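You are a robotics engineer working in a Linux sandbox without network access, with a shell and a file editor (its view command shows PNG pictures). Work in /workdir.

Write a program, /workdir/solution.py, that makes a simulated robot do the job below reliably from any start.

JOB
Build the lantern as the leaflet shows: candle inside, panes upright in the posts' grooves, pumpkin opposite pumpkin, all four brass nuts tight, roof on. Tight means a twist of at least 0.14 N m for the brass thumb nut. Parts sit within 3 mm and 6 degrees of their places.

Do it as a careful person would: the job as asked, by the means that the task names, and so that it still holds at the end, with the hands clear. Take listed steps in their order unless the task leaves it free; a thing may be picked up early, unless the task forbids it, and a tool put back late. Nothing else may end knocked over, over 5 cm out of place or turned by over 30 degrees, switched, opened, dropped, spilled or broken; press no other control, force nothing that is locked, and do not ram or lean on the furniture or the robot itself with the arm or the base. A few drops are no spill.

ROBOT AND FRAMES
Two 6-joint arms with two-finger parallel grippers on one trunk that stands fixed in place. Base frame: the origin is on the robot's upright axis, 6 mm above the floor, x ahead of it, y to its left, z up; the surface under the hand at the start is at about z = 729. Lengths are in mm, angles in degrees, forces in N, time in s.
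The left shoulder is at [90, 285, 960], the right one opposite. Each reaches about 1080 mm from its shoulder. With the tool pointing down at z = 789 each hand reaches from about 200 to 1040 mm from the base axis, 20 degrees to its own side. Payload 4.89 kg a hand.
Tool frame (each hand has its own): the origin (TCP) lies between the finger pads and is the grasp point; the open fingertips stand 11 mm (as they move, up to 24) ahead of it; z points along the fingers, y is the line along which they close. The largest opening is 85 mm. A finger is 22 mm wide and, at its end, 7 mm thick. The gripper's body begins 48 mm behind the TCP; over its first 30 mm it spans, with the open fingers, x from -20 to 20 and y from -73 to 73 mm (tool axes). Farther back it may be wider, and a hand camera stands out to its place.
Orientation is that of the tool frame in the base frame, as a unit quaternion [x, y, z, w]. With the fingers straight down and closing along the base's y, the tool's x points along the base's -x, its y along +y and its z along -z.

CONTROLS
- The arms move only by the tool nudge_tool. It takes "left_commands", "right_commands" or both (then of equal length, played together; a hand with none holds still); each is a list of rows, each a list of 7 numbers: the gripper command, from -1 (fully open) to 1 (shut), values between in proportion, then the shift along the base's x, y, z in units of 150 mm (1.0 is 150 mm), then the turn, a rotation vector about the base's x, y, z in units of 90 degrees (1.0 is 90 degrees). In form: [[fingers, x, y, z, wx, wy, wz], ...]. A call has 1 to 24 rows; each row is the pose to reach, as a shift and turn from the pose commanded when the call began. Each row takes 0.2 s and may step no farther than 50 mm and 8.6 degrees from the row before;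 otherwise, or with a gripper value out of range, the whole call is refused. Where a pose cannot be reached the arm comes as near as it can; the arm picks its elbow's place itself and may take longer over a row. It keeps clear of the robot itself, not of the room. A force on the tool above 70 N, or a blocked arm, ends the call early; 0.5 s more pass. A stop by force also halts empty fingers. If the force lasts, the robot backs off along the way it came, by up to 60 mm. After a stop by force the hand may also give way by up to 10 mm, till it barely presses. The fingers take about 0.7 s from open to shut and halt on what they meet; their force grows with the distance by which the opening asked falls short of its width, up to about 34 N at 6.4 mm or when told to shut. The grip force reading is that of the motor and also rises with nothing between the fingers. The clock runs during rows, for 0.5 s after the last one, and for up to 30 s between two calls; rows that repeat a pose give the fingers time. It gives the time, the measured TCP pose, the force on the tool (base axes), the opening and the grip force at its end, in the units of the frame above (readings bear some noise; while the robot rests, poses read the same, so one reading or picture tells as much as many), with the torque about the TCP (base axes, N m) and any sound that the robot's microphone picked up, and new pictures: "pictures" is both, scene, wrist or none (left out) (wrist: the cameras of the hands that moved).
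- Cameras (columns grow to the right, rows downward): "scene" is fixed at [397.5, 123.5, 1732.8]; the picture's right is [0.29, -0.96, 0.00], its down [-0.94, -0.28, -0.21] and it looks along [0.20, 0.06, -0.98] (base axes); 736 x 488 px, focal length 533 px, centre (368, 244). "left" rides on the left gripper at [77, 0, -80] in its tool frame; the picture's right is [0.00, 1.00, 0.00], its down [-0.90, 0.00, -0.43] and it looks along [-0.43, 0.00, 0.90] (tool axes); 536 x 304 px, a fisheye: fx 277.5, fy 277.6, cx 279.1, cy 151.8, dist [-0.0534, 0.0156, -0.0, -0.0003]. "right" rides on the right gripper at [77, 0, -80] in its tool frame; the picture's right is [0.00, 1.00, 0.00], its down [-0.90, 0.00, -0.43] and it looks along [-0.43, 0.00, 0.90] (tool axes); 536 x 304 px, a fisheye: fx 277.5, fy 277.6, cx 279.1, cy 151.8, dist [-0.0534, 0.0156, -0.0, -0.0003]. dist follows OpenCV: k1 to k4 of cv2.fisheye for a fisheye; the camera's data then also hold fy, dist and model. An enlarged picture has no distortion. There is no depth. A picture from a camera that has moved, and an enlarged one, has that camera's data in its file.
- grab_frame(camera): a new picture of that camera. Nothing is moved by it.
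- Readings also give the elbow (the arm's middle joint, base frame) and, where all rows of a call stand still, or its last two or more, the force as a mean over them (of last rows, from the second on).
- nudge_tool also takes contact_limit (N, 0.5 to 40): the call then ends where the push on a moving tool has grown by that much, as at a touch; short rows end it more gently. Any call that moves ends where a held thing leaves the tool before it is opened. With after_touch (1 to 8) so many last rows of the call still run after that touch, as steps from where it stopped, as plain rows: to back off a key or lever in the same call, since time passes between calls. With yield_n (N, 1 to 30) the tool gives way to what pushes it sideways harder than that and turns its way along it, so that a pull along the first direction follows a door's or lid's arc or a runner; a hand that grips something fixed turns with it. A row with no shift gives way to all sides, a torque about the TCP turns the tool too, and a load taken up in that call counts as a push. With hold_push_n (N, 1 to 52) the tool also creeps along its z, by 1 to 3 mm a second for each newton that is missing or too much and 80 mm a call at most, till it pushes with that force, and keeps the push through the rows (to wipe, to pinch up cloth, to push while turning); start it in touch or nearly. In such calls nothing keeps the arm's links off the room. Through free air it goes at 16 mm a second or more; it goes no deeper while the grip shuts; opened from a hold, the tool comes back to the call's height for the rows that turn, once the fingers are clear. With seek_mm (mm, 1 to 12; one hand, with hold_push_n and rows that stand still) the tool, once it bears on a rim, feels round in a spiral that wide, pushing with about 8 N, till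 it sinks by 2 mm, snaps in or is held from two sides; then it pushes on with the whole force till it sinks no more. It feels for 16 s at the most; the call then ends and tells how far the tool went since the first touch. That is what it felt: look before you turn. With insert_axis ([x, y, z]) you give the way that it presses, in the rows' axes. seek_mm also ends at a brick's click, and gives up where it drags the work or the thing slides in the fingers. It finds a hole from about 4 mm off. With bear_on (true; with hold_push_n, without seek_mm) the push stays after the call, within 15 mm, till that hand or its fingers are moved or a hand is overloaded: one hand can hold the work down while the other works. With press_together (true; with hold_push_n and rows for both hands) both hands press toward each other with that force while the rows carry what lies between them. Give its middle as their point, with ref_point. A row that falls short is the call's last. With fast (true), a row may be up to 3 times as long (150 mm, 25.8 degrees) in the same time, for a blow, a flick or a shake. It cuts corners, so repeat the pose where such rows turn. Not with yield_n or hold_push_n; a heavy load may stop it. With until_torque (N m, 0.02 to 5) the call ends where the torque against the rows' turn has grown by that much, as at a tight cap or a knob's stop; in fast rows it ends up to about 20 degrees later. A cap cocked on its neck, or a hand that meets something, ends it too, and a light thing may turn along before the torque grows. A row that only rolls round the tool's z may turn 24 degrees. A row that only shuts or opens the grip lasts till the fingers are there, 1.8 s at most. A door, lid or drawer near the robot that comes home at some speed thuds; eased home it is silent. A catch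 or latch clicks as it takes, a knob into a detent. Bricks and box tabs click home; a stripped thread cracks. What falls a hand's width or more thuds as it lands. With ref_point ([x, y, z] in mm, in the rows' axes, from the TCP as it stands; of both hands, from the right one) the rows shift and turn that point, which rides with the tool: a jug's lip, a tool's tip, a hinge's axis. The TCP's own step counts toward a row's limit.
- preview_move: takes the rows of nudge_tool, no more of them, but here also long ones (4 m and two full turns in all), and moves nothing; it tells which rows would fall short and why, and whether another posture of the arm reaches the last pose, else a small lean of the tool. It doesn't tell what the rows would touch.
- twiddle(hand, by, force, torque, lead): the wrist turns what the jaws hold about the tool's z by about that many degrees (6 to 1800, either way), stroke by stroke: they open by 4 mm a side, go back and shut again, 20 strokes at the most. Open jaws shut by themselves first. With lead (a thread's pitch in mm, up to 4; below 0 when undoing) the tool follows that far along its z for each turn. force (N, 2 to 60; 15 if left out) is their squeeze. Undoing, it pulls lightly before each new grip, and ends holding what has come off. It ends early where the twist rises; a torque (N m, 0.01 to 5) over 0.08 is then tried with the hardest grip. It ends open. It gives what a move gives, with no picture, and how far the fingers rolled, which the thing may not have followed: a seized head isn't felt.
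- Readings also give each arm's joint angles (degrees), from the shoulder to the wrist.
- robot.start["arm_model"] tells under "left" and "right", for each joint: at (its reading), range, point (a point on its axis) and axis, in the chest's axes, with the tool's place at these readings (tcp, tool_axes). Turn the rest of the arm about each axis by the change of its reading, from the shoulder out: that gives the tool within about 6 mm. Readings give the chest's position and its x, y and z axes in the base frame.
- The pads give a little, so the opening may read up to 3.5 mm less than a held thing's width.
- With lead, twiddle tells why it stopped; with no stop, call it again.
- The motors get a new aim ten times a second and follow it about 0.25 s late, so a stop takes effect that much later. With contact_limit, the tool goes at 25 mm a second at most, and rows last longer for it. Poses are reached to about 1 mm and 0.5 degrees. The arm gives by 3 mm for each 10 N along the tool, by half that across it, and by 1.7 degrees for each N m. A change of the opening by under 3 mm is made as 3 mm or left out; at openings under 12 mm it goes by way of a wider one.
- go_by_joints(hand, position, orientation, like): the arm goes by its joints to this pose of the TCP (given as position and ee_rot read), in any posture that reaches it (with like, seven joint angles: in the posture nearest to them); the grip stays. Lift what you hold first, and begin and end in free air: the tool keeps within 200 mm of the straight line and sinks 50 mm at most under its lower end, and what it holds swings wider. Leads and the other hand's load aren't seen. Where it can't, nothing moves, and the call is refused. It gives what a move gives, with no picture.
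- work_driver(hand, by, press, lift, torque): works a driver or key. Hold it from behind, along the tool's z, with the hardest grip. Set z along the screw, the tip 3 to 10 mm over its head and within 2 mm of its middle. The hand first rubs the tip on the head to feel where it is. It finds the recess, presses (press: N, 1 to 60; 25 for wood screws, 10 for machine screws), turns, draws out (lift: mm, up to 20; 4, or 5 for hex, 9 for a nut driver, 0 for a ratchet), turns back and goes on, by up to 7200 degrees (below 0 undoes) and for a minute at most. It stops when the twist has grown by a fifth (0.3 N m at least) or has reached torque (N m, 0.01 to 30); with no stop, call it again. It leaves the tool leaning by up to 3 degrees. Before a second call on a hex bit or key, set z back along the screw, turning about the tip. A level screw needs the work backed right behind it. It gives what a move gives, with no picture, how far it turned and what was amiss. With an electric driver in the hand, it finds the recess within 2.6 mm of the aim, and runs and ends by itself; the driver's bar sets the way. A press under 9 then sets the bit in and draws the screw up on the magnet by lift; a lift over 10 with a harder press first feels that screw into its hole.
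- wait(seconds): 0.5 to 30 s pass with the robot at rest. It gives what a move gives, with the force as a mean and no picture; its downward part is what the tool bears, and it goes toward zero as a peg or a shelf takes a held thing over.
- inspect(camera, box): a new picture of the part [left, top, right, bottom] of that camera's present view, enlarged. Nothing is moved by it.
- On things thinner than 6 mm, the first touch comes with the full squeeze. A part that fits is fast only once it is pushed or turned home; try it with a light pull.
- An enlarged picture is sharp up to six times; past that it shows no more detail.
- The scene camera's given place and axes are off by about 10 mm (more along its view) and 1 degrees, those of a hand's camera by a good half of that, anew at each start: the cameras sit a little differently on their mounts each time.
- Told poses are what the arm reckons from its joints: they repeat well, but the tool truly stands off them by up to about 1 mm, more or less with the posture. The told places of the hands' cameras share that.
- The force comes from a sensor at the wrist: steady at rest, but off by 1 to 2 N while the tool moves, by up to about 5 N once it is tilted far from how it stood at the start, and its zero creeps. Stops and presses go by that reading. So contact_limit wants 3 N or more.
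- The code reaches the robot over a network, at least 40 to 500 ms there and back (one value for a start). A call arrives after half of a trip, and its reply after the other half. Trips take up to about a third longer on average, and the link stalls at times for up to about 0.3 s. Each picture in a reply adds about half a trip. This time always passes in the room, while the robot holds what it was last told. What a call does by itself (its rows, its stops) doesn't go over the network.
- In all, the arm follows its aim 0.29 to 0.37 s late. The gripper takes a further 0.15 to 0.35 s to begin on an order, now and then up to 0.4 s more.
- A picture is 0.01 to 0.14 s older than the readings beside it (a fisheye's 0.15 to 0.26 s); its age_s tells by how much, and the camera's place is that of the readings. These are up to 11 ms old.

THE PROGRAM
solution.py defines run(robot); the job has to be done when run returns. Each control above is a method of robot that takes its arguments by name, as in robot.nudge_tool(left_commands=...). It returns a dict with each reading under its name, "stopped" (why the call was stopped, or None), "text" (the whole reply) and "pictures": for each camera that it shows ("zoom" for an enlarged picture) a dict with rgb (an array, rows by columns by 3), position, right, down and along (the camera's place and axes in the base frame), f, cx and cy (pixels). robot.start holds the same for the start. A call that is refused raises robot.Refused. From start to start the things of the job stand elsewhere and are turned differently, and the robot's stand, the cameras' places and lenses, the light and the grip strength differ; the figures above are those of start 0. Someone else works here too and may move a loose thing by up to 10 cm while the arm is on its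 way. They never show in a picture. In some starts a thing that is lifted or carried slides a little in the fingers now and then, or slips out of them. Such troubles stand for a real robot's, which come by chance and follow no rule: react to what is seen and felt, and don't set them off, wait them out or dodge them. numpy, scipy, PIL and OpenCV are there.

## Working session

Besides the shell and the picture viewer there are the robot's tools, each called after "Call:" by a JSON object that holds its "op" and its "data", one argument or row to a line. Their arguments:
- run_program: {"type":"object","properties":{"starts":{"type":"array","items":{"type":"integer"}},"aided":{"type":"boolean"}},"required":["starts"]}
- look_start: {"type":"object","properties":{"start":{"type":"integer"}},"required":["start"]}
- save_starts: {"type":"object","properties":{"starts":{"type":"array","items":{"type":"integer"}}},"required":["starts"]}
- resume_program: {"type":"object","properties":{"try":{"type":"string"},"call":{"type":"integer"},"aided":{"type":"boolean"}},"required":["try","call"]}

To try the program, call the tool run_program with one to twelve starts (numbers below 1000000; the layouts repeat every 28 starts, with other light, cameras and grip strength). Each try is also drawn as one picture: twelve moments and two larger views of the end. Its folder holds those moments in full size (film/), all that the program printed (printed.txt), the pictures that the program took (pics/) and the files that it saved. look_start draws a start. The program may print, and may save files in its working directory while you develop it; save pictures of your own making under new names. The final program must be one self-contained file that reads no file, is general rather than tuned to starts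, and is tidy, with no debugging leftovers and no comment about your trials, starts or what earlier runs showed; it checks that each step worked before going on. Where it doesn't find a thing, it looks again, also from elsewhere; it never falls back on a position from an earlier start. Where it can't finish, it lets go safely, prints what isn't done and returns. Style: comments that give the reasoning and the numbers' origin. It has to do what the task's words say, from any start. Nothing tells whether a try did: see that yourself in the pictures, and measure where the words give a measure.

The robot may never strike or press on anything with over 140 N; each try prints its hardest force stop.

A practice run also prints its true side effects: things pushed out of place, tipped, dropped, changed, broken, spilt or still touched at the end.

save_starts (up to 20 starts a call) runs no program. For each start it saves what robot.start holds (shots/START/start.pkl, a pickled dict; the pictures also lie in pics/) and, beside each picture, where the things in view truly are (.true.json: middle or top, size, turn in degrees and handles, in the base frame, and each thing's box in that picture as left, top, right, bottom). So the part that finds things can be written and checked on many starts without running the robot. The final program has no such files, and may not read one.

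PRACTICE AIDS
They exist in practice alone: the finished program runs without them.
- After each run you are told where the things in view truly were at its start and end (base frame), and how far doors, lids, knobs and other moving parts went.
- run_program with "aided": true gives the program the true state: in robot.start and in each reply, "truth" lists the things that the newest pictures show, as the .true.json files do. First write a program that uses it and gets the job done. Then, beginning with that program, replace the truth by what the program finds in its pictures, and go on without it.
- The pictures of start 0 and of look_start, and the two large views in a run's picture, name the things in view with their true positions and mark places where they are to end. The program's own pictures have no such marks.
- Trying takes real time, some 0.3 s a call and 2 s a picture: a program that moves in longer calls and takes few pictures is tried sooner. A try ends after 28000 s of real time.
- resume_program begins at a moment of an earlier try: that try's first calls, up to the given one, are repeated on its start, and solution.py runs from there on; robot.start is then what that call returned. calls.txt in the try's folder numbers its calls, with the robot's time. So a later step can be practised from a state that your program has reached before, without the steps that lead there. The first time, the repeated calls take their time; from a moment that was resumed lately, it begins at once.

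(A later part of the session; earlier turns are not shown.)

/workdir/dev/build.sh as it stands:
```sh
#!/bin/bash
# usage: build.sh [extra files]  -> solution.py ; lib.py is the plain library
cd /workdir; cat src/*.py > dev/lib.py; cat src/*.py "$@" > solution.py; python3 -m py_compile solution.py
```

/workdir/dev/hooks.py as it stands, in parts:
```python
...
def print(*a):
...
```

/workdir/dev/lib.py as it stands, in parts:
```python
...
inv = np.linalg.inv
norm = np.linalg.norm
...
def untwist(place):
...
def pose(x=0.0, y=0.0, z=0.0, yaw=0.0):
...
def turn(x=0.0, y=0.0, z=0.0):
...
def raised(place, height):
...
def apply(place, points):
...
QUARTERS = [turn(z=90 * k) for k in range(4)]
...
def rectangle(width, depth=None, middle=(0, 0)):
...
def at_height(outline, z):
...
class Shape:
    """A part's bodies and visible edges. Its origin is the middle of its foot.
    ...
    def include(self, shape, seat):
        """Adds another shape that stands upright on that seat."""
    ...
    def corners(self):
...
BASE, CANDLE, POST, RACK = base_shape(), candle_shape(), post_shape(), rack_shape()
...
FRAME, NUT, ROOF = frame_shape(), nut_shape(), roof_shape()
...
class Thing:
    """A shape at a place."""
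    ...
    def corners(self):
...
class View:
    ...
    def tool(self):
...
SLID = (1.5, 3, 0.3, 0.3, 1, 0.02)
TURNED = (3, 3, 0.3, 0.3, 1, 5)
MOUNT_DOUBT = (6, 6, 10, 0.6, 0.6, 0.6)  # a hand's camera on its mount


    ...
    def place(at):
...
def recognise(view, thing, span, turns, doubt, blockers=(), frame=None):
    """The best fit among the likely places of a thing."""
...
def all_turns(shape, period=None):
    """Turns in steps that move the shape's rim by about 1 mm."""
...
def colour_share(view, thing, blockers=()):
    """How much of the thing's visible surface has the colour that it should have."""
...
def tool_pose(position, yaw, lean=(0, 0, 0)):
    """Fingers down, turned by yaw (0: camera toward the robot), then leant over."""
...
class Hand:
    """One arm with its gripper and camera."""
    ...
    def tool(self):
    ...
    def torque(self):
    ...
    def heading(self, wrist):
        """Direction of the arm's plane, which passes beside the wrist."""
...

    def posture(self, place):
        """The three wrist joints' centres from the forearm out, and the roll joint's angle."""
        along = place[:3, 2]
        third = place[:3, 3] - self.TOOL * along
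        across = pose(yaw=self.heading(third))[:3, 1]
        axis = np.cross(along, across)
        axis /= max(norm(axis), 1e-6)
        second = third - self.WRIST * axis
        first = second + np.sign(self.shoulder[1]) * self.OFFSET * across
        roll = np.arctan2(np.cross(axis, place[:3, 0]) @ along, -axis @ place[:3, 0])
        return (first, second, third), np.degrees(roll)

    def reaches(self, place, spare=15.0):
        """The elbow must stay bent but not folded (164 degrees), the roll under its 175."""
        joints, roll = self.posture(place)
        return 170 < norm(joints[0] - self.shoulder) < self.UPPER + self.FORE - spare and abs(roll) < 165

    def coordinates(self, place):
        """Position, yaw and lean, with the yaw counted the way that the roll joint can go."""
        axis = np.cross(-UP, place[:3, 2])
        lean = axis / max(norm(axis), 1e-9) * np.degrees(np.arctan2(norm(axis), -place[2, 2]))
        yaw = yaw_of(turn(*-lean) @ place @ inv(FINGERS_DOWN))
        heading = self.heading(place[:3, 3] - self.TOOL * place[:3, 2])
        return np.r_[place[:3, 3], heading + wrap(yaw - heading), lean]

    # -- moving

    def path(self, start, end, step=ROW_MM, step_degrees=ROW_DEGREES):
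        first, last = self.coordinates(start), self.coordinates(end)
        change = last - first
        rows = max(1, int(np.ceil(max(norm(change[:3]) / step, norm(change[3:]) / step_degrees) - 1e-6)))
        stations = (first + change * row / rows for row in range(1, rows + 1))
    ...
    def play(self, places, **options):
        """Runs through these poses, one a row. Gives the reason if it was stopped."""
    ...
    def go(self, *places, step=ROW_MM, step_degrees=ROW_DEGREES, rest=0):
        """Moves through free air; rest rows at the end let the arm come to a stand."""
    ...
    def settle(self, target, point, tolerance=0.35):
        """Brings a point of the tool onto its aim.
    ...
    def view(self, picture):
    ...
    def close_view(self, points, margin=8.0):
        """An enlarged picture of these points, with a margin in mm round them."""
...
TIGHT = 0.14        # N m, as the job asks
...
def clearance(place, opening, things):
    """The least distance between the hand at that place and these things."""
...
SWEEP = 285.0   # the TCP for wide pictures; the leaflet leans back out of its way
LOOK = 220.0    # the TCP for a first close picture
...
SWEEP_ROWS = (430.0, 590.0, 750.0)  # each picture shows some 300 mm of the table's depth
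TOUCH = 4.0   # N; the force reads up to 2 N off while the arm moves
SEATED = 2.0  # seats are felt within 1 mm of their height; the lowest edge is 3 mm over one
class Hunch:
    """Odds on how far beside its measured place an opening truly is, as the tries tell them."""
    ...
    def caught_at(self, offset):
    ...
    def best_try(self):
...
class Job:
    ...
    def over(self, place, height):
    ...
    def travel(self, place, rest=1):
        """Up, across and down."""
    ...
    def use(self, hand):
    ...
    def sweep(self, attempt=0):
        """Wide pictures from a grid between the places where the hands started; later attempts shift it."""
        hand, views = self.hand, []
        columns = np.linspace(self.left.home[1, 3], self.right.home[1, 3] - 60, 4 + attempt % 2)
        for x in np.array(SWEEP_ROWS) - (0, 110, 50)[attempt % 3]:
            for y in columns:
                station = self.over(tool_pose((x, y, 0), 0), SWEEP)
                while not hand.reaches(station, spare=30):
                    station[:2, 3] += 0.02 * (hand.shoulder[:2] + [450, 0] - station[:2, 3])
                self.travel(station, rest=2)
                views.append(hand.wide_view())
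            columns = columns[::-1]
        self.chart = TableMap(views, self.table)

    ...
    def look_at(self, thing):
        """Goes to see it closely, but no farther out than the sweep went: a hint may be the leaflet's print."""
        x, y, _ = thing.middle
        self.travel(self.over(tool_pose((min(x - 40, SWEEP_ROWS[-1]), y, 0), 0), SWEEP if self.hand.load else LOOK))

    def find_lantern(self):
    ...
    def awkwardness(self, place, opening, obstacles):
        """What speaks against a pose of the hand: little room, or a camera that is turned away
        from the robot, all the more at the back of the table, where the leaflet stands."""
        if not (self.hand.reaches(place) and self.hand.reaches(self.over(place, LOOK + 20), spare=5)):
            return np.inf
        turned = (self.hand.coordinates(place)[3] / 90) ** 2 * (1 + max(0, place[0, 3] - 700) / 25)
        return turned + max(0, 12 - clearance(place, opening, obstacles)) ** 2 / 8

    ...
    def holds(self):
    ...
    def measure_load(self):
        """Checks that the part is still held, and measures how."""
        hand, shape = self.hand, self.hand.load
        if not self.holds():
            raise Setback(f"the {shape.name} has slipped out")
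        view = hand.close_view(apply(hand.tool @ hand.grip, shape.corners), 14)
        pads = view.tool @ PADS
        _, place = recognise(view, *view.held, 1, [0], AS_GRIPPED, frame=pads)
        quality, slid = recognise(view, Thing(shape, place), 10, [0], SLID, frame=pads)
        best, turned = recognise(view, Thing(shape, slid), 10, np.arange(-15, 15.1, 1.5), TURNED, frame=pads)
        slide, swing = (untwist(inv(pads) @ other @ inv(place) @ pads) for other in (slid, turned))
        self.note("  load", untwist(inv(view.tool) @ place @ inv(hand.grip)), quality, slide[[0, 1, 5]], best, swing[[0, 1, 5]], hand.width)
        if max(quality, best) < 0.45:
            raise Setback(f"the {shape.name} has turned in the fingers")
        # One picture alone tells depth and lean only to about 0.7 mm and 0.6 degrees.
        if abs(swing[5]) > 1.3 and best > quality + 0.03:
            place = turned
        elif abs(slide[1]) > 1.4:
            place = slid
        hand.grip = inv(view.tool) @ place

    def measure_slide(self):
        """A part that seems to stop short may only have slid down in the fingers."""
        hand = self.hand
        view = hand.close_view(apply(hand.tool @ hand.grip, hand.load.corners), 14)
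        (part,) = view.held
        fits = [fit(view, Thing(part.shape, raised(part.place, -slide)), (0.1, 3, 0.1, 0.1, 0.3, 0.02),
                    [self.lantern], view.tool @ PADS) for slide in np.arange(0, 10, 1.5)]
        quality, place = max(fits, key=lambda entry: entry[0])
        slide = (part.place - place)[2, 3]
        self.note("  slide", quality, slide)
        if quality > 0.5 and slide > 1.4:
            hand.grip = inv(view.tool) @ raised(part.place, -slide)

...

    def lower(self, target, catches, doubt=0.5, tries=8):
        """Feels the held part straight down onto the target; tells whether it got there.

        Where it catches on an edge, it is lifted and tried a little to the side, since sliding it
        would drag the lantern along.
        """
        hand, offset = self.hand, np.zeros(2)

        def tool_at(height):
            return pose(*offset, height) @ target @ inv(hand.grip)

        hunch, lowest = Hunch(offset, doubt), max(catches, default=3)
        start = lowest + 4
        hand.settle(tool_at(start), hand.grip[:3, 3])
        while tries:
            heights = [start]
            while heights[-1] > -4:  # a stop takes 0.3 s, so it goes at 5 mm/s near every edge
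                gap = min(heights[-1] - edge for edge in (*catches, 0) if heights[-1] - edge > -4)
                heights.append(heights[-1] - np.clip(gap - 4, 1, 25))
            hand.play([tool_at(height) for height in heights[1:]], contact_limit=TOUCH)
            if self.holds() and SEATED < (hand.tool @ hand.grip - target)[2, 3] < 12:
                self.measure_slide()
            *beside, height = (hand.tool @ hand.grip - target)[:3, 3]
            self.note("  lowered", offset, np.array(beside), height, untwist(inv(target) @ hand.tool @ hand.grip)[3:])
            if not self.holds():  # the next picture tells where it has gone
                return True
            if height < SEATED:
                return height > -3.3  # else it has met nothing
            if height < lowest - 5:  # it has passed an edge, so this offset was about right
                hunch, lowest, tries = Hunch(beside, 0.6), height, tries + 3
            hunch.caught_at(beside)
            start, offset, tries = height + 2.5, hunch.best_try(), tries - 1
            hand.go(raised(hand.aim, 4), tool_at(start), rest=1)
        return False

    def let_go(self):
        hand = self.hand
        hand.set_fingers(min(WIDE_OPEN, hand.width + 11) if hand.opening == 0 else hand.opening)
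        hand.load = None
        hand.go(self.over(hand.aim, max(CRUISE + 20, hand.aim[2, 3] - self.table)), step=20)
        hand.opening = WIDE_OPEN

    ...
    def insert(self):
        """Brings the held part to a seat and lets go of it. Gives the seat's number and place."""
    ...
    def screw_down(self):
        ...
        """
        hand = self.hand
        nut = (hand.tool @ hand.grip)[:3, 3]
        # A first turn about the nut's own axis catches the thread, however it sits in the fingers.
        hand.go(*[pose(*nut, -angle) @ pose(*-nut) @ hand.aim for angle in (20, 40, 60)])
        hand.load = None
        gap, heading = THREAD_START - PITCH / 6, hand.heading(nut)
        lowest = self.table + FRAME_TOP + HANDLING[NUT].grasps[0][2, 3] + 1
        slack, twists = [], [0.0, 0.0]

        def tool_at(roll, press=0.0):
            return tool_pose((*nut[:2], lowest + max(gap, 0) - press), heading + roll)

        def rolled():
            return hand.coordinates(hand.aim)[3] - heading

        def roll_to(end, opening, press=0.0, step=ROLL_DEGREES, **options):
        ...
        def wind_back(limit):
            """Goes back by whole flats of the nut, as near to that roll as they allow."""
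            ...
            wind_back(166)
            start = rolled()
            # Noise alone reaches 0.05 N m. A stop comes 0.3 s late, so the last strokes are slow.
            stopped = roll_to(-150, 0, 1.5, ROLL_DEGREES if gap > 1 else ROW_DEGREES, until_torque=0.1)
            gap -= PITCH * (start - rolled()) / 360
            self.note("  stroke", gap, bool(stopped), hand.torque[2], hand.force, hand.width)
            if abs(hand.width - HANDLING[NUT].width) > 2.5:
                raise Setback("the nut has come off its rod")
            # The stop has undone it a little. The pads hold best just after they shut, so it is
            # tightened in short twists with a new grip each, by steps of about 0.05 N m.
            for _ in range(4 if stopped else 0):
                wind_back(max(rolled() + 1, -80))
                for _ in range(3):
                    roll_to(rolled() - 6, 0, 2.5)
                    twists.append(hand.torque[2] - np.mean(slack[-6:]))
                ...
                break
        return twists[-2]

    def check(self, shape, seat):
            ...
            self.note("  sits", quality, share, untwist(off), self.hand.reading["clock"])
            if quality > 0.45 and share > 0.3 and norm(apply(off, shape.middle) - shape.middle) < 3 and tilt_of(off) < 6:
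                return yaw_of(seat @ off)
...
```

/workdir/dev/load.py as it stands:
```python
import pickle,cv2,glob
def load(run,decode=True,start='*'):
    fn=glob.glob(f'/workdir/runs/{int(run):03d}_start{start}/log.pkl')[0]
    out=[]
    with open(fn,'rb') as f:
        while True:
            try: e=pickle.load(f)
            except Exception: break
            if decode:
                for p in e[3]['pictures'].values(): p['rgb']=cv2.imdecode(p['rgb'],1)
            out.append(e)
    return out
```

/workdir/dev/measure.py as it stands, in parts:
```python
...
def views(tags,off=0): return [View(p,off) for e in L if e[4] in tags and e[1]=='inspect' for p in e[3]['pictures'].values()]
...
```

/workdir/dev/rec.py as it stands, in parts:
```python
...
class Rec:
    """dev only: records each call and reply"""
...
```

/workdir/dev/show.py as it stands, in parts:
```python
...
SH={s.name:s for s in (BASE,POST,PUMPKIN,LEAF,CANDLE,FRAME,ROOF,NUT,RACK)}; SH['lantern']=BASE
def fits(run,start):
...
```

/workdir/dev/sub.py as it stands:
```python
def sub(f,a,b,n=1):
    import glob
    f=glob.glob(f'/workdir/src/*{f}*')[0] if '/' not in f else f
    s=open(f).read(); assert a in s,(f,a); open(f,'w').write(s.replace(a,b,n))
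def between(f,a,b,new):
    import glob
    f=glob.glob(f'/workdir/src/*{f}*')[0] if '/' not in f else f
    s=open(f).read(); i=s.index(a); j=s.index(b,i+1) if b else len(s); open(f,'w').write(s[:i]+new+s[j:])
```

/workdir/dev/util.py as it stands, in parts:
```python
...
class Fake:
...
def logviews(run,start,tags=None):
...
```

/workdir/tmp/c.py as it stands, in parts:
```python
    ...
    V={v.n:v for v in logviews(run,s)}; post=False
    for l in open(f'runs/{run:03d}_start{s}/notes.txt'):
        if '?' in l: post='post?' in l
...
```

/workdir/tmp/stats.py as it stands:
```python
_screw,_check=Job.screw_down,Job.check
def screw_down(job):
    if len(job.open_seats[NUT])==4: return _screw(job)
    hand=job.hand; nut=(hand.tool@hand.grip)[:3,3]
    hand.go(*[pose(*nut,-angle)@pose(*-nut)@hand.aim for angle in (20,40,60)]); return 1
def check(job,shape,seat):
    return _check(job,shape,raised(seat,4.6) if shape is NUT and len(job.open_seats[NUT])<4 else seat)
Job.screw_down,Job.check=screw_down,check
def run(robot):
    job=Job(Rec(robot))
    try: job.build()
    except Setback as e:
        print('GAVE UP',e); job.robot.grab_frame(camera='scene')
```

Call:
{"op": "resume_program", "data": {
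  "try": "016_start3",
  "call": 349,
  "aided": true
}}

```text
start 3: the program ran to its end; ended at 738 s after 78 calls; force stops 0; side effects: none; picture: runs/018_start3/film.png
truly, at the start (base frame, mm): lantern base middle [644.0, 253.0, 791.0], turned -15.0 degrees; grooved post middle [528.0, 541.0, 774.0], turned -55.0 degrees; grooved post middle [460.0, 476.0, 774.0], turned 11.0 degrees; grooved post middle [605.0, 526.0, 774.0], turned -49.0 degrees; grooved post middle [657.0, 524.0, 774.0], turned 143.0 degrees; pumpkin pane middle [609.0, 412.0, 778.0], turned -96.0 degrees; leaf pane middle [565.0, 416.0, 778.0], turned -96.0 degrees; pumpkin pane middle [653.0, 407.0, 778.0], turned -96.0 degrees; leaf pane middle [696.0, 403.0, 778.0], turned -96.0 degrees; battery candle middle [827.0, -60.0, 759.0], turned 35.0 degrees; lantern frame middle [618.0, 42.0, 734.0], turned -93.0 degrees; lantern roof middle [744.0, 96.0, 749.0], turned 142.0 degrees; brass thumb nut middle [760.0, -25.0, 738.0], turned 26.0 degrees; brass thumb nut middle [646.0, -54.0, 738.0], turned 53.0 degrees; brass thumb nut middle [660.0, 145.0, 738.0], turned -93.0 degrees; brass thumb nut middle [484.0, -3.0, 738.0], turned -68.0 degrees
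truly, at the end (base frame, mm): lantern base middle [643.0, 253.0, 791.0], turned -16.0 degrees; grooved post middle [615.0, 303.0, 788.0], turned -106.0 degrees; grooved post middle [594.0, 226.0, 788.0], turned -16.0 degrees; grooved post middle [671.0, 204.0, 788.0], turned 74.0 degrees; grooved post middle [692.0, 281.0, 788.0], turned 164.0 degrees; pumpkin pane middle [681.0, 243.0, 789.0], turned -105.0 degrees; leaf pane middle [632.0, 215.0, 789.0], turned 165.0 degrees; pumpkin pane middle [604.0, 264.0, 789.0], turned -106.0 degrees; leaf pane middle [653.0, 292.0, 789.0], turned 165.0 degrees; lantern frame middle [643.0, 254.0, 838.0], turned -106.0 degrees; lantern roof middle [744.0, 96.0, 749.0], turned 142.0 degrees; brass thumb nut middle [594.0, 226.0, 853.0], turned -2.0 degrees; brass thumb nut middle [646.0, -54.0, 738.0], turned 53.0 degrees; brass thumb nut middle [660.0, 145.0, 738.0], turned -93.0 degrees; brass thumb nut middle [484.0, -3.0, 738.0], turned -68.0 degrees; pane holder middle [629.0, 410.0, 740.0], turned -96.0 degrees
6 7.5 0.08/2 nut 7.0 z853.0 fr -105.0
3 15 0.09/3 nut 5.0 z853.0 fr -105.0
2 22.5 0.09/2 nut 3.0 z853.0 fr -106.0
2 22.5 0.09/2 nut 2.0 z853.0 fr -106.0
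4 22.5 0.05/1 nut 0.0 z853.0 fr -106.0
0.34 False 0.17/-0 nut 0.0 z853.0 fr -106.0
0.3 False 0.15/2 nut -1.0 z853.0 fr -106.0
0.27 False 0.14/-0 nut -2.0 z853.0 fr -106.0
0.24 False 0.15/0 nut -2.0 z853.0 fr -106.0
0.21 False 0.11/0 nut -2.0 z853.0 fr -106.0
0.18 True -0.07/-0 nut -2.0 z853.0 fr -106.0
```

```bash
cd /workdir
python3 -c "
import pickle
s=pickle.load(open('shots/4/start.pkl','rb')); m=s['arm_model']['left']
for k in m: print(k,m[k])
"; grep -l preview_move runs/*/calls.txt; cat > tmp/x.py <<'EOF'
def run(robot):
    R=Rec(robot); job=Job(R); job.use(job.left); h=job.left; T=737
    h.go(tool_pose((550,250,T+200),0))
    def ask(p):
        rows=h.path(h.aim,p,step=150,step_degrees=25)
        r=R.preview_move(left_commands=[np.r_[-1,(q-h.aim)[:3,3]/150,untwist(q@inv(h.aim))[3:]/90].tolist() for q in rows])
        return r
    r=ask(tool_pose((450,250,T+200),0)); _b.print({k:str(v)[:200] for k,v in r.items()})
    r=ask(tool_pose((200,265,T+285),0)); _b.print({k:str(v)[:500] for k,v in r.items()})
    rng=np.random.default_rng(0); out=[]
    for i in range(700):
        a=rng.uniform(0,2*np.pi); l=rng.choice([0,0,30,45,60]); c=np.r_[rng.uniform(200,900),rng.uniform(-250,750),T+rng.choice([25,120,230,285]),rng.uniform(-180,180),l*np.cos(a),l*np.sin(a),0]
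        p=tool_pose(c[:3],c[3],c[4:])
        if h.reaches(p,spare=0): out.append((c,ask(p)['text']))
    _pickle.dump(out,open('reach.pkl','wb'))
EOF
dev/build.sh dev/rec.py dev/hooks.py tmp/x.py
```

```text
at [-28.66, -9.09, 0.0, 107.03, 97.89, 89.98, -28.65]
range [[-170.0, 170.0], [-95.0, 112.0], [0.0, 0.0], [2.0, 164.0], [-66.0, 273.0], [-170.0, 170.0], [-175.0, 175.0]]
point [[60.0, 420.0, 0.0], [126.2, 298.9, 0.0], [126.2, 298.9, 0.0], [4.5, 381.7, 419.7], [345.1, 567.9, 365.5], [406.0, 456.4, 365.5], [493.7, 504.3, 265.4]]
axis [[0.0, 0.0, -1.0], [-0.4796, 0.8775, 0.0], [0.0, 0.0, 0.0], [-0.4796, 0.8775, 0.0], [0.4796, -0.8775, 0.0], [0.8775, 0.4796, -0.0009], [0.0007, 0.0007, 1.0]]
slides [False, False, False, False, False, False, False]
tcp [493.6, 504.2, 123.4]
tool_axes [[-1.0, -0.0002, 0.0007], [-0.0002, 1.0, -0.0007], [-0.0007, -0.0007, -1.0]]
```

Call:
{"op": "run_program", "data": {
  "starts": [4],
  "aided": true
}}

```text
start 4: the program ran to its end; ended at 73 s after 543 calls; force stops 0; side effects: none; picture: runs/019_start4/film.png
truly, at the start (base frame, mm): lantern base middle [615.0, 243.0, 799.0], turned -85.0 degrees; grooved post middle [655.0, 412.0, 782.0], turned -101.0 degrees; grooved post middle [500.0, 482.0, 782.0], turned 47.0 degrees; grooved post middle [720.0, 509.0, 782.0], turned -47.0 degrees; grooved post middle [659.0, 516.0, 782.0], turned -178.0 degrees; pumpkin pane middle [503.0, 402.0, 786.0], turned -89.0 degrees; leaf pane middle [459.0, 401.0, 786.0], turned -89.0 degrees; pumpkin pane middle [547.0, 403.0, 786.0], turned -89.0 degrees; leaf pane middle [591.0, 403.0, 786.0], turned -89.0 degrees; battery candle middle [624.0, 115.0, 767.0], turned 17.0 degrees; lantern frame middle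 [461.0, 162.0, 742.0], turned -74.0 degrees; lantern roof middle [580.0, 29.0, 757.0], turned 56.0 degrees; brass thumb nut middle [662.0, -2.0, 746.0], turned -120.0 degrees; brass thumb nut middle [458.0, 39.0, 746.0], turned -15.0 degrees; brass thumb nut middle [724.0, -92.0, 746.0], turned -67.0 degrees; brass thumb nut middle [466.0, -41.0, 746.0], turned 42.0 degrees
truly, at the end (base frame, mm): lantern base middle [615.0, 243.0, 799.0], turned -85.0 degrees; grooved post middle [655.0, 412.0, 782.0], turned -101.0 degrees; grooved post middle [500.0, 482.0, 782.0], turned 47.0 degrees; grooved post middle [720.0, 509.0, 782.0], turned -47.0 degrees; grooved post middle [659.0, 516.0, 782.0], turned -178.0 degrees; pumpkin pane middle [503.0, 402.0, 786.0], turned -89.0 degrees; leaf pane middle [459.0, 401.0, 786.0], turned -89.0 degrees; pumpkin pane middle [547.0, 403.0, 786.0], turned -89.0 degrees; leaf pane middle [591.0, 403.0, 786.0], turned -89.0 degrees; battery candle middle [624.0, 115.0, 767.0], turned 17.0 degrees; lantern frame middle [461.0, 162.0, 742.0], turned -74.0 degrees; lantern roof middle [580.0, 29.0, 757.0], turned 56.0 degrees; brass thumb nut middle [662.0, -2.0, 746.0], turned -120.0 degrees; brass thumb nut middle [458.0, 39.0, 746.0], turned -15.0 degrees; brass thumb nut middle [724.0, -92.0, 746.0], turned -67.0 degrees; brass thumb nut middle [466.0, -41.0, 746.0], turned 42.0 degrees
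{'stopped': 'None', 'text': 'every row is in reach', 'every row is in reach': '', 'truth': "[{'name': 'lantern base', 'centre': [615.0, 243.0, 799.0], 'size': [116.0, 116.0, 124.0], 'yaw': -85.0, 'tilt': 0, 'foot_top_z': [737.0, 861.0]}, {'name': 'grooved post', 'centre': [655.0, 412.0, 782.", 'pictures': '{}'}
{'stopped': 'None', 'text': 'every row is in reach', 'every row is in reach': '', 'truth': "[{'name': 'lantern base', 'centre': [615.0, 243.0, 799.0], 'size': [116.0, 116.0, 124.0], 'yaw': -85.0, 'tilt': 0, 'foot_top_z': [737.0, 861.0]}, {'name': 'grooved post', 'centre': [655.0, 412.0, 782.0], 'size': [20.0, 20.0, 90.0], 'yaw': -101.0, 'tilt': 0, 'foot_top_z': [737.0, 827.0]}, {'name': 'grooved post', 'centre': [500.0, 482.0, 782.0], 'size': [20.0, 20.0, 90.0], 'yaw': 47.0, 'tilt': 0, 'foot_top_z': [737.0, 827.0]}, {'name': 'grooved post', 'centre': [720.0, 509.0, 782.0], 'size': [20.", 'pictures': '{}'}
```

```bash
cd /workdir && cat > tmp/e.py <<'EOF'
import sys,time; sys.path.insert(0,'dev')
from util import *
D=pickle.load(open('runs/019_start4/reach.pkl','rb')); h=Hand(Fake(pickle.load(open('shots/4/start.pkl','rb'))),'left')
bad=[(c,t) for c,t in D if not t.startswith('every')]
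print(len(D),len(bad))
for c,t in bad[:25]:
    p=tool_pose(c[:3],c[3],c[4:]); j,roll=h.posture(p)
    print(c[:6].round(),j[2].round(),round(roll),round(norm(j[0]-h.shoulder)),t[:150])
L=load(16,False,4); r=np.array(L[518][2]['left_commands'])[[13,14,15,-1],1:4]*150+L[516][3]['left_position']; print(r,L[518][3]['left_elbow'],L[518][3]['text'][-300:])
print(min((e[3]['left_elbow'],e[3]['left_position']) for e in L[:517] if 'left_elbow' in e[3]))
EOF
python3 tmp/e.py
```

```text
539 54
[ 210.  614. 1022.  173.   40.  -20.] [ 135.  460. 1193.] 65 208 left hand would fall short: row 6, 7, 8 (row 6: the arm would meet the robot's body; short by 18.0 mm and 7.0 degrees; no clear posture reaches the la
[ 246.  591. 1022. -156.  -60.   -5.] [ 229.  800. 1143.] 114 436 left hand would fall short: row 8, 9 (row 8: joint 6 at its end (1 is at the shoulder); short by 15.0 mm and 97.0 degrees; another posture of the arm 
[ 289.  615. 1022. -159.  -13.  -43.] [ 125.  665. 1193.] 85 309 left hand would fall short: row 9 (row 9: joint 6 at its end (1 is at the shoulder); short by 12.0 mm and 76.0 degrees; another posture of the arm rea
[ 251.  250. 1022.   88.  -48.  -36.] [ 125.  418. 1143.] -17 278 left hand would fall short: row 4, 5 (row 4: the arm would meet the robot's body; short by 29.0 mm and 10.0 degrees; no clear posture reaches the last
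[ 261.  458. 1022.  104.   -0.    0.] [ 261.  458. 1264.] 52 309 left hand would fall short: row 5 (row 5: the arm would meet the robot's body; short by 3.0 mm and 1.0 degrees; no clear posture reaches the last pose
[602. 144. 762. 177.  40.  20.] [679.  -9. 933.] -149 663 left hand would fall short: row 8 (row 8: joint 6 at its end (1 is at the shoulder); short by 4.0 mm and 34.0 degrees; another posture of the arm reac
[ 334.  726.  967. -141.    0.    0.] [ 334.  726. 1209.] 152 380 left hand would fall short: row 8, 9 (row 8: joint 6 at its end (1 is at the shoulder); short by 9.0 mm and 49.0 degrees; another posture of the arm r
[ 266. -245. 1022.  -64.    0.    0.] [ 266. -245. 1264.] -2 658 left hand would fall short: row 4 (row 4: the arm would meet the other arm; short by 12.0 mm and 1.0 degrees; no clear posture reaches the last pose f
[259. 332. 967.  85. -23. -39.] [ 113.  420. 1138.] -14 254 left hand would fall short: row 3, 4 (row 3: the arm would meet the robot's body; short by 11.0 mm and 3.0 degrees; no clear posture reaches the last 
[ 291. -166.  967.  -64.   13.  -43.] [ 127. -215. 1138.] 7 552 left hand would fall short: row 4 (row 4: the arm would meet the other arm; short by 47.0 mm and 8.0 degrees; no clear posture reaches the last pose f
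[207.  43. 762. -36.  46. -39.] [  72. -118.  883.] 58 450 left hand would fall short: row 3 (row 3: the arm would meet the robot's body; short by 41.0 mm and 7.0 degrees; no clear posture reaches the last pos
[ 520.  349.  857. -170.  -41.  -18.] [ 449.  505. 1028.] 155 288 left hand would fall short: row 8 (row 8: joint 6 at its end (1 is at the shoulder); short by 2.0 mm and 22.0 degrees; another posture of the arm reac
[ 387. -201.  857.  -84.   26.  -36.] [ 249. -301. 1028.] -15 641 left hand would fall short: row 4 (row 4: the arm would meet the other arm; short by 38.0 mm and 7.0 degrees; no clear posture reaches the last pose f
[ 400.  518. 1022. -174.  -23.   55.] [ 594.  598. 1143.] 159 564 left hand would fall short: row 8 (row 8: joint 6 at its end (1 is at the shoulder); short by 6.0 mm and 32.0 degrees; another posture of the arm reac
[ 443.  709.  857. -121.  -60.    1.] [446. 919. 978.] 163 572 left hand would fall short: row 8, 9, 10 (row 8: joint 6 at its end (1 is at the shoulder); short by 9.0 mm and 58.0 degrees; another posture of the a
[ 368.  725.  762. -151.   -0.   -0.] [ 368.  725. 1004.] 146 315 left hand would fall short: row 8, 9 (row 8: joint 6 at its end (1 is at the shoulder); short by 11.0 mm and 54.0 degrees; another posture of the arm 
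[ 203. -217.  762.  176.  -42.   43.] [353. -70. 883.] -138 462 left hand would fall short: row 8 (row 8: joint 6 at its end (1 is at the shoulder); short by 8.0 mm and 30.0 degrees; another posture of the arm reac
[ 384. -110. 1022.  169.  -30.    1.] [ 387.   11. 1232.] -151 476 left hand would fall short: row 8 (row 8: joint 6 at its end (1 is at the shoulder); short by 6.0 mm and 30.0 degrees; another posture of the arm reac
[ 225.  563. 1022.  -59.    7.  -29.] [ 108.  533. 1232.] 140 326 left hand would fall short: row 8, 9, 10, 11, 12, 13 (row 8: joint 6 at its end (1 is at the shoulder); short by 4.0 mm and 30.0 degrees; no clear pos
[ 376.  743. 1022. -166.  -23.  -39.] [ 228.  829. 1193.] 100 427 left hand would fall short: row 8 (row 8: joint 6 at its end (1 is at the shoulder); short by 14.0 mm and 67.0 degrees; another posture of the arm rea
[ 245.  510. 1022.  -98.  -17.  -25.] [ 144.  577. 1232.] 148 315 left hand would fall short: row 8, 9, 10, 11 (row 8: the arm would meet the robot's body; short by 10.0 mm and 87.0 degrees; no clear posture reaches 
[ 423. -197.  762.  179.  -25.  -54.] [ 233. -109.  883.] -138 509 left hand would fall short: row 8 (row 8: joint 6 at its end (1 is at the shoulder); short by 9.0 mm and 45.0 degrees; no clear posture reaches the la
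[ 208. -198.  967. -172.   29.    9.] [ 244. -313. 1177.] -105 709 left hand would fall short: row 7 (row 7: the arm would meet the other arm; short by 28.0 mm and 9.0 degrees; no clear posture reaches the last pose f
[266. -58. 857. 174.  -0.  -0.] [ 266.  -58. 1099.] -134 426 left hand would fall short: row 8 (row 8: joint 6 at its end (1 is at the shoulder); short by 9.0 mm and 49.0 degrees; another posture of the arm reac
[205. 513. 967. 166.  -0.   0.] [ 205.  513. 1209.] 82 249 left hand would fall short: row 7 (row 7: the arm would meet the robot's body; short by 64.0 mm and 24.0 degrees; no clear posture reaches the last po
[[ 190.75  314.1  1020.2 ]
 [ 156.17  341.98 1020.2 ]
 [ 121.6   369.86 1020.2 ]
 [ 121.6   369.86  955.2 ]] [-217.1, 436.1, 1281.9] l's z of: [180.0, -170.0]
the left upper arm leant on something, up to 116 N
chest position: [-0.1, 0.0, 960.2]
chest axes: [[1.0, 0.0001, -0.0001], [-0.0001, 1.0, 0.0], [0.0001, 0.0, 1.0]]
stops so far: 1
stopped in row 15 (left hand): the arm was blocked; the commanded pose is now the measured one
([-186.1, 328.1, 1293.9], [319.7, 365.9, 1020.0])
```

```bash
cd /workdir
cat > tmp/e.py <<'EOF'
import sys,time; sys.path.insert(0,'dev')
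from util import *
from show import fits,SH
R={}
for run,s in((15,0),(15,13),(16,1),(16,3),(16,4)):
    V={v.n:v for v in logviews(run,s)}; N={}
    for l in open(f'runs/{run:03d}_start{s}/notes.txt'):
        if l[0]!='!': N.setdefault(int(l.split()[0]),l.split()[1])
    def white(v):
        some=v.picture['rgb'].astype(np.float32)[::4,::4].reshape(-1,3); red,green,blue=some.T
        grey=(some.min(axis=1)>90)&(np.ptp(some,axis=1)<.27*some.max(axis=1))&(2*green-red-blue<.12*green)
        return np.median(some[grey],axis=0) if grey.any() else some.mean(0)
    W=np.array([white(v) for v in V.values() if 'dist' in v.picture][:12]); print(s,'wide',W[:,1].astype(int),'zoom',np.array([white(V[n])[1] for n in N if '?' in N[n] and n in V]).astype(int)[:14])
    S=[]
    with open(f'runs/{run:03d}_start{s}/states.pkl','rb') as f:
        while f.peek(1): S.append(pickle.load(f))
    F=fits(run,s); err=[f[5] for f in F if f[1]=='lantern'][-1]; built=S[-1][1]['built']
    for n,st in S[1:]:
        k=len(st['built'])
        if N.get(n)!='sits' or k>=len(built): continue
        lan=Thing(Shape('lantern'),st['lantern'])
        for part in ((BASE,pose()),*[(SH[a],b) for a,b in st['built']]): lan.shape.include(*part)
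        v=V[n-1]; v.hand.mount_error=err; sh=SH[built[k][0]]; part=Thing(sh,lan.place@built[k][1])
        q,p=recognise(v,part,2,all_turns(sh) if sh is NUT else [0],(0.7,0.7,0.3,0.5,0.5,3),[lan])
        R.setdefault(sh.name,[]).append(f'{q:.2f}/{colour_share(v,Thing(sh,p),[lan]):.2f}'.replace('0.','.'))
for k in R: print(k,*R[k])
EOF
python3 tmp/e.py
```

```text
0 wide [188 185 208 224 191 176 194 180 185 197 186 176] zoom [211 204 232 176 214 218 209 228 226 196 191 210]
13 wide [198 192 202 203 206 196 189 174 185 188 179 202] zoom [182 178 198 217 196 220 219 209 207 217 185 198 178]
1 wide [144 165 186 187 190 166 162 170 157 175 188 179] zoom [191 174 214 204 223 223 207 201 188 184 170 190]
3 wide [150 158 160 178 149 160 159 143 150 150 150 150] zoom [152 172 150 164 195 158 187 149 148 168 152 164 151]
4 wide [210 205 216 211 230 208 202 176 184 189 230 206] zoom [200 185 221 225 238 245 214 196 216 214 219 241 206 230]
post .15/.00 .33/.00 .20/.00 .15/.01 .25/.00 .22/.00 .21/.01 .20/.01 .31/.02 .20/.00 .16/.00 .22/.00 .37/.00 .28/.00 .18/.01 .14/.00 .19/.00 .32/.00 .16/.01 .16/.03
pumpkin pane .29/.01 .07/.00 .54/.00 .17/.00 .31/.09 .43/.00 .26/.00 .11/.00 .44/.03 .32/.00
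leaf pane .28/.00 .36/.00 .21/.00 .12/.00 .24/.00 .18/.00 .65/.00 .27/.00 .28/.00 .12/.00
frame .25/.05 .25/.01 .19/.01 .20/.02 .19/.02
nut .21/.00 .35/.14 .30/.00 .26/.00 .31/.00 .15/.00 .26/.00 .21/.00 .16/.00 .29/.00 .16/.00 .20/.00 .23/.00 .16/.00 .16/.00 .09/.00 .30/.00 .28/.00
```

```bash
cd /workdir && cat > tmp/p3.py <<'EOF'
from sub import *
between('30_','    def posture','    def coordinates','''    def posture(self, place):
        """The centres of the elbow and of the three wrist joints, and the roll joint's angle."""
        along = place[:3, 2]
        third = place[:3, 3] - self.TOOL * along
        across = pose(yaw=self.heading(third))[:3, 1]
        axis = np.cross(along, across)
        axis /= max(norm(axis), 1e-6)
        second = third - self.WRIST * axis
        offset = np.sign(self.shoulder[1]) * self.OFFSET * across
        span = second + offset - self.shoulder
        cosine = (self.UPPER ** 2 + span @ span - self.FORE ** 2) / (2 * self.UPPER * norm(span))
        upper_arm = Rotation.from_rotvec(-np.arccos(min(cosine, 1)) * across).apply(self.UPPER * span / norm(span))
        roll = np.arctan2(np.cross(axis, place[:3, 0]) @ along, -axis @ place[:3, 0])
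        return np.array([self.shoulder - offset + upper_arm, second + offset, second, third]), np.degrees(roll)

    def reaches(self, place, spare=15.0):
        """The elbow must stay bent and the roll under its 175 degrees. Hand and wrist keep off
        the trunk, and the elbow out of the room behind it, which no camera sees."""
        (elbow, first, _, third), roll = self.posture(place)
        return (norm(first - self.shoulder) < self.UPPER + self.FORE - spare and abs(roll) < 165
                and min(place[0, 3], third[0]) > 290 and elbow[0] > -140)

    def nearest_station(self, place):
        """That pose, drawn toward the middle of the arm's range till it is in reach."""
        for share in np.arange(0, 1, 0.02):
            station = pose(*share * (self.shoulder[:2] + [480, 0] - place[:2, 3])) @ place
            if self.reaches(station, spare=30):
                break
        return station

''')
between('40_','                station = self.over(tool_pose((x, y, 0), 0), SWEEP)','                views.append','''                self.travel(hand.nearest_station(tool_pose((x, y, self.table + SWEEP), 0)), rest=2)
''')
sub('40_','(0, 110, 50)[attempt % 3]','(0, 80, 40)[attempt % 3]')
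sub('40_','''        self.travel(self.over(tool_pose((min(x - 40, SWEEP_ROWS[-1]), y, 0), 0), SWEEP if self.hand.load else LOOK))
''','''        z = self.table + (SWEEP if self.hand.load else LOOK)
        self.travel(self.hand.nearest_station(tool_pose((min(x - 40, SWEEP_ROWS[-1]), y, z), 0)))
''')
sub('40_','''        if abs(swing[5]) > 1.3 and best > quality + 0.03:
            place = turned
        elif abs(slide[1]) > 1.4:
            place = slid
        hand.grip = inv(view.tool) @ place
''','''        if abs(swing[5]) > 1.5 and best > quality + 0.03:
            place = turned
        elif abs(slide[1]) > LEAST_SLIDE:
            place = slid
        else:
            place = view.tool @ raised(inv(view.tool) @ place, (hand.grip - inv(view.tool) @ place)[2, 3])
        hand.grip = inv(view.tool) @ place
''')
sub('40_','slide > 1.4:','slide > LEAST_SLIDE:')
sub('25_','''TURNED = (3, 3, 0.3, 0.3, 1, 5)
''','''TURNED = (3, 3, 0.3, 0.3, 1, 5)
LEAST_SLIDE = 1.9  # any less cannot be told from the scatter of a fit
''')
between('40_','    def lower','    def let_go','''    def lower(self, target, catches, doubt=0.5, tries=8):
        """Feels the held part straight down onto the target; tells whether it got there.

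        Where it catches on an edge, it is lifted and tried a little to the side, since sliding it
        would drag the lantern along.
        """
        hand, offset, lean = self.hand, np.zeros(2), pose()
        middle, pivot = hand.load.middle, pose(*hand.load.middle)

        def tool_at(height):
            return pose(*offset, height) @ target @ pivot @ lean @ inv(hand.grip @ pivot)

        hunch, lowest = Hunch(offset, doubt), max(catches, default=3)
        start = lowest + 4
        while tries:
            hand.settle(tool_at(start), hand.grip[:3, 3])
            heights = [start]
            while heights[-1] > -4:  # a stop takes 0.3 s, so it goes at 5 mm/s near every edge
                gap = min(heights[-1] - edge for edge in (*catches, 0) if heights[-1] - edge > -4)
                heights.append(heights[-1] - np.clip(gap - 4, 1, 25))
            hand.play([tool_at(height) for height in heights[1:]], contact_limit=TOUCH)
            if not self.holds():  # the next picture tells where it has gone
                return True
            if apply(hand.tool @ hand.grip - target, middle)[2] > SEATED:
                self.measure_slide()
            *beside, height = (hand.tool @ hand.grip - target)[:3, 3]
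            self.note("  lowered", offset, np.array(beside), height, untwist(inv(target) @ hand.tool @ hand.grip)[3:])
            if height < SEATED:
                return height > -3.3  # else it has met nothing
            if height < lowest - 5:  # it has passed an edge, so this offset was about right
                hunch, lowest, tries = Hunch(beside, 0.6), height, tries + 3
            if hand.load is POST and height < 10:
                # Its rod steers a leaning post onto the socket's rim, but not toward the corners.
                lean = QUARTERS[tries % 4] @ turn(0.8, 0.8) @ inv(QUARTERS[tries % 4])
            else:
                hunch.caught_at(beside)
                offset = hunch.best_try()
            start, tries = height + 2.5, tries - 1
            hand.go(raised(hand.aim, 4))
        return False

''')
between('40_','            # The stop has undone it','        return twists[-2]','''            # The stop has undone it a little. It is tightened in steps of about 0.06 N m; if the
            # pads slide over the corners twice before that is done, a quick swing takes it farther.
            for swing in (0, 0, 68, 68) if stopped else ():
                wind_back(20)
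                for step in (swing, 7, 7, 7, 7, 7, 7):
                    roll_to(rolled() - step, 0, 3.5)
                    twists = sorted([*twists, hand.torque[2] - np.mean(slack[-6:])])
                    felt.append(hand.torque[2] - np.mean(slack[-6:]))
                    if twists[-2] > 1.35 * TIGHT:  # the highest reading may be noise
                        self.note("  twist", np.array(felt), hand.force, hand.width)
                        return twists[-2]
                self.note("  twist", np.array(felt), hand.force, hand.width); felt = []
                if twists[-1] < 0.7 * TIGHT:  # not on the frame yet
                    break
            if twists[-2] > 0.8 * TIGHT:
                break
''')
sub('40_','slack, twists = [], [0.0, 0.0]','slack, twists, felt = [], [0.0, 0.0], []')
sub('40_','if quality > 0.45 and share > 0.3 and norm','if quality > max(0.45, 0.8 - share) and norm')
sub('40_','''        return turned + max(0, 12 - clearance(place, opening, obstacles)) ** 2 / 8''','''        return turned + max(0, 12 - clearance(place, opening, obstacles)) ** 2 / 8''')
sub('tmp/stats.py','def run(robot):','''_recover=Job.recover
def recover(job):
    _recover(job); job.nrec=getattr(job,'nrec',0)+1
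Job.recover=recover
_find=Job.find
def find(job,shape):
    """dataset: close views of parts that have fallen over"""
    T=[t for t in job.robot.grab_frame(camera='scene')['truth'] if t['tilt']>10] if getattr(job,'nrec',0) else []
    if T:
        job.use(job.left); job.sweep(); job.robot.tag='odd'
        for t in T:
            print('ODD',t['name'],t['centre'],t['tilt']); c=np.array(t['centre'])
            for dx,dy in((-40,0),(-20,110),(70,0),(-20,-110)):
                job.travel(job.hand.nearest_station(tool_pose((min(c[0]+dx,750),c[1]+dy,job.table+LOOK),0))); job.hand.close_view(c+at_height(rectangle(130),0))
        raise SystemExit
    return _find(job,shape)
Job.find=find
def run(robot):''')
sub('tmp/stats.py','    except Setback as e:','    except SystemExit: pass\n    except Setback as e:')
EOF
PYTHONPATH=dev python3 tmp/p3.py; dev/build.sh dev/rec.py dev/hooks.py tmp/stats.py
cat > tmp/e.py <<'EOF'
import sys,time; sys.path.insert(0,'dev')
from util import *
L=load(16,False,4); h=Hand(Fake(L[0][3]),'left')
for n in (1,5,30,61,100,518):
    while 'left_elbow' not in L[n][3]: n+=1
    h.reading=L[n][3]; print(h.tool[:3,3],h.posture(h.tool)[0][0],L[n][3]['left_elbow'],h.reaches(h.tool))
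for z in (25,240,285):
    print(z,[next(x for x in range(200,600,10) if h.reaches(tool_pose((x,y,735+z),0))) for y in range(0,700,70)])
EOF
python3 tmp/e.py
```

```text
[ 493.7  504.2 1083.6] [  65.2   270.22 1379.86] [4.0, 381.9, 1380.0] True
[ 429.8  135.6 1019.3] [ -11.02  303.62 1384.47] [33.9, 421.8, 1384.0] True
[594.8 270.4 945.9] [ 150.5   283.38 1374.58] [154.0, 409.7, 1373.9] True
[622.8 114.9 799. ] [ 253.45  223.45 1310.18] [289.0, 345.1, 1309.9] True
[610.1 411.1 955.4] [ 173.8   309.24 1376.54] [144.9, 433.0, 1376.1] True
[ 264.1  265.4 1023.4] [-227.29  309.29 1282.45] [-217.1, 436.1, 1281.9] False
25 [300, 300, 300, 300, 300, 300, 300, 300, 300, 300]
240 [300, 300, 300, 320, 340, 330, 300, 300, 300, 300]
285 [300, 300, 300, 330, 350, 340, 300, 300, 300, 300]
```

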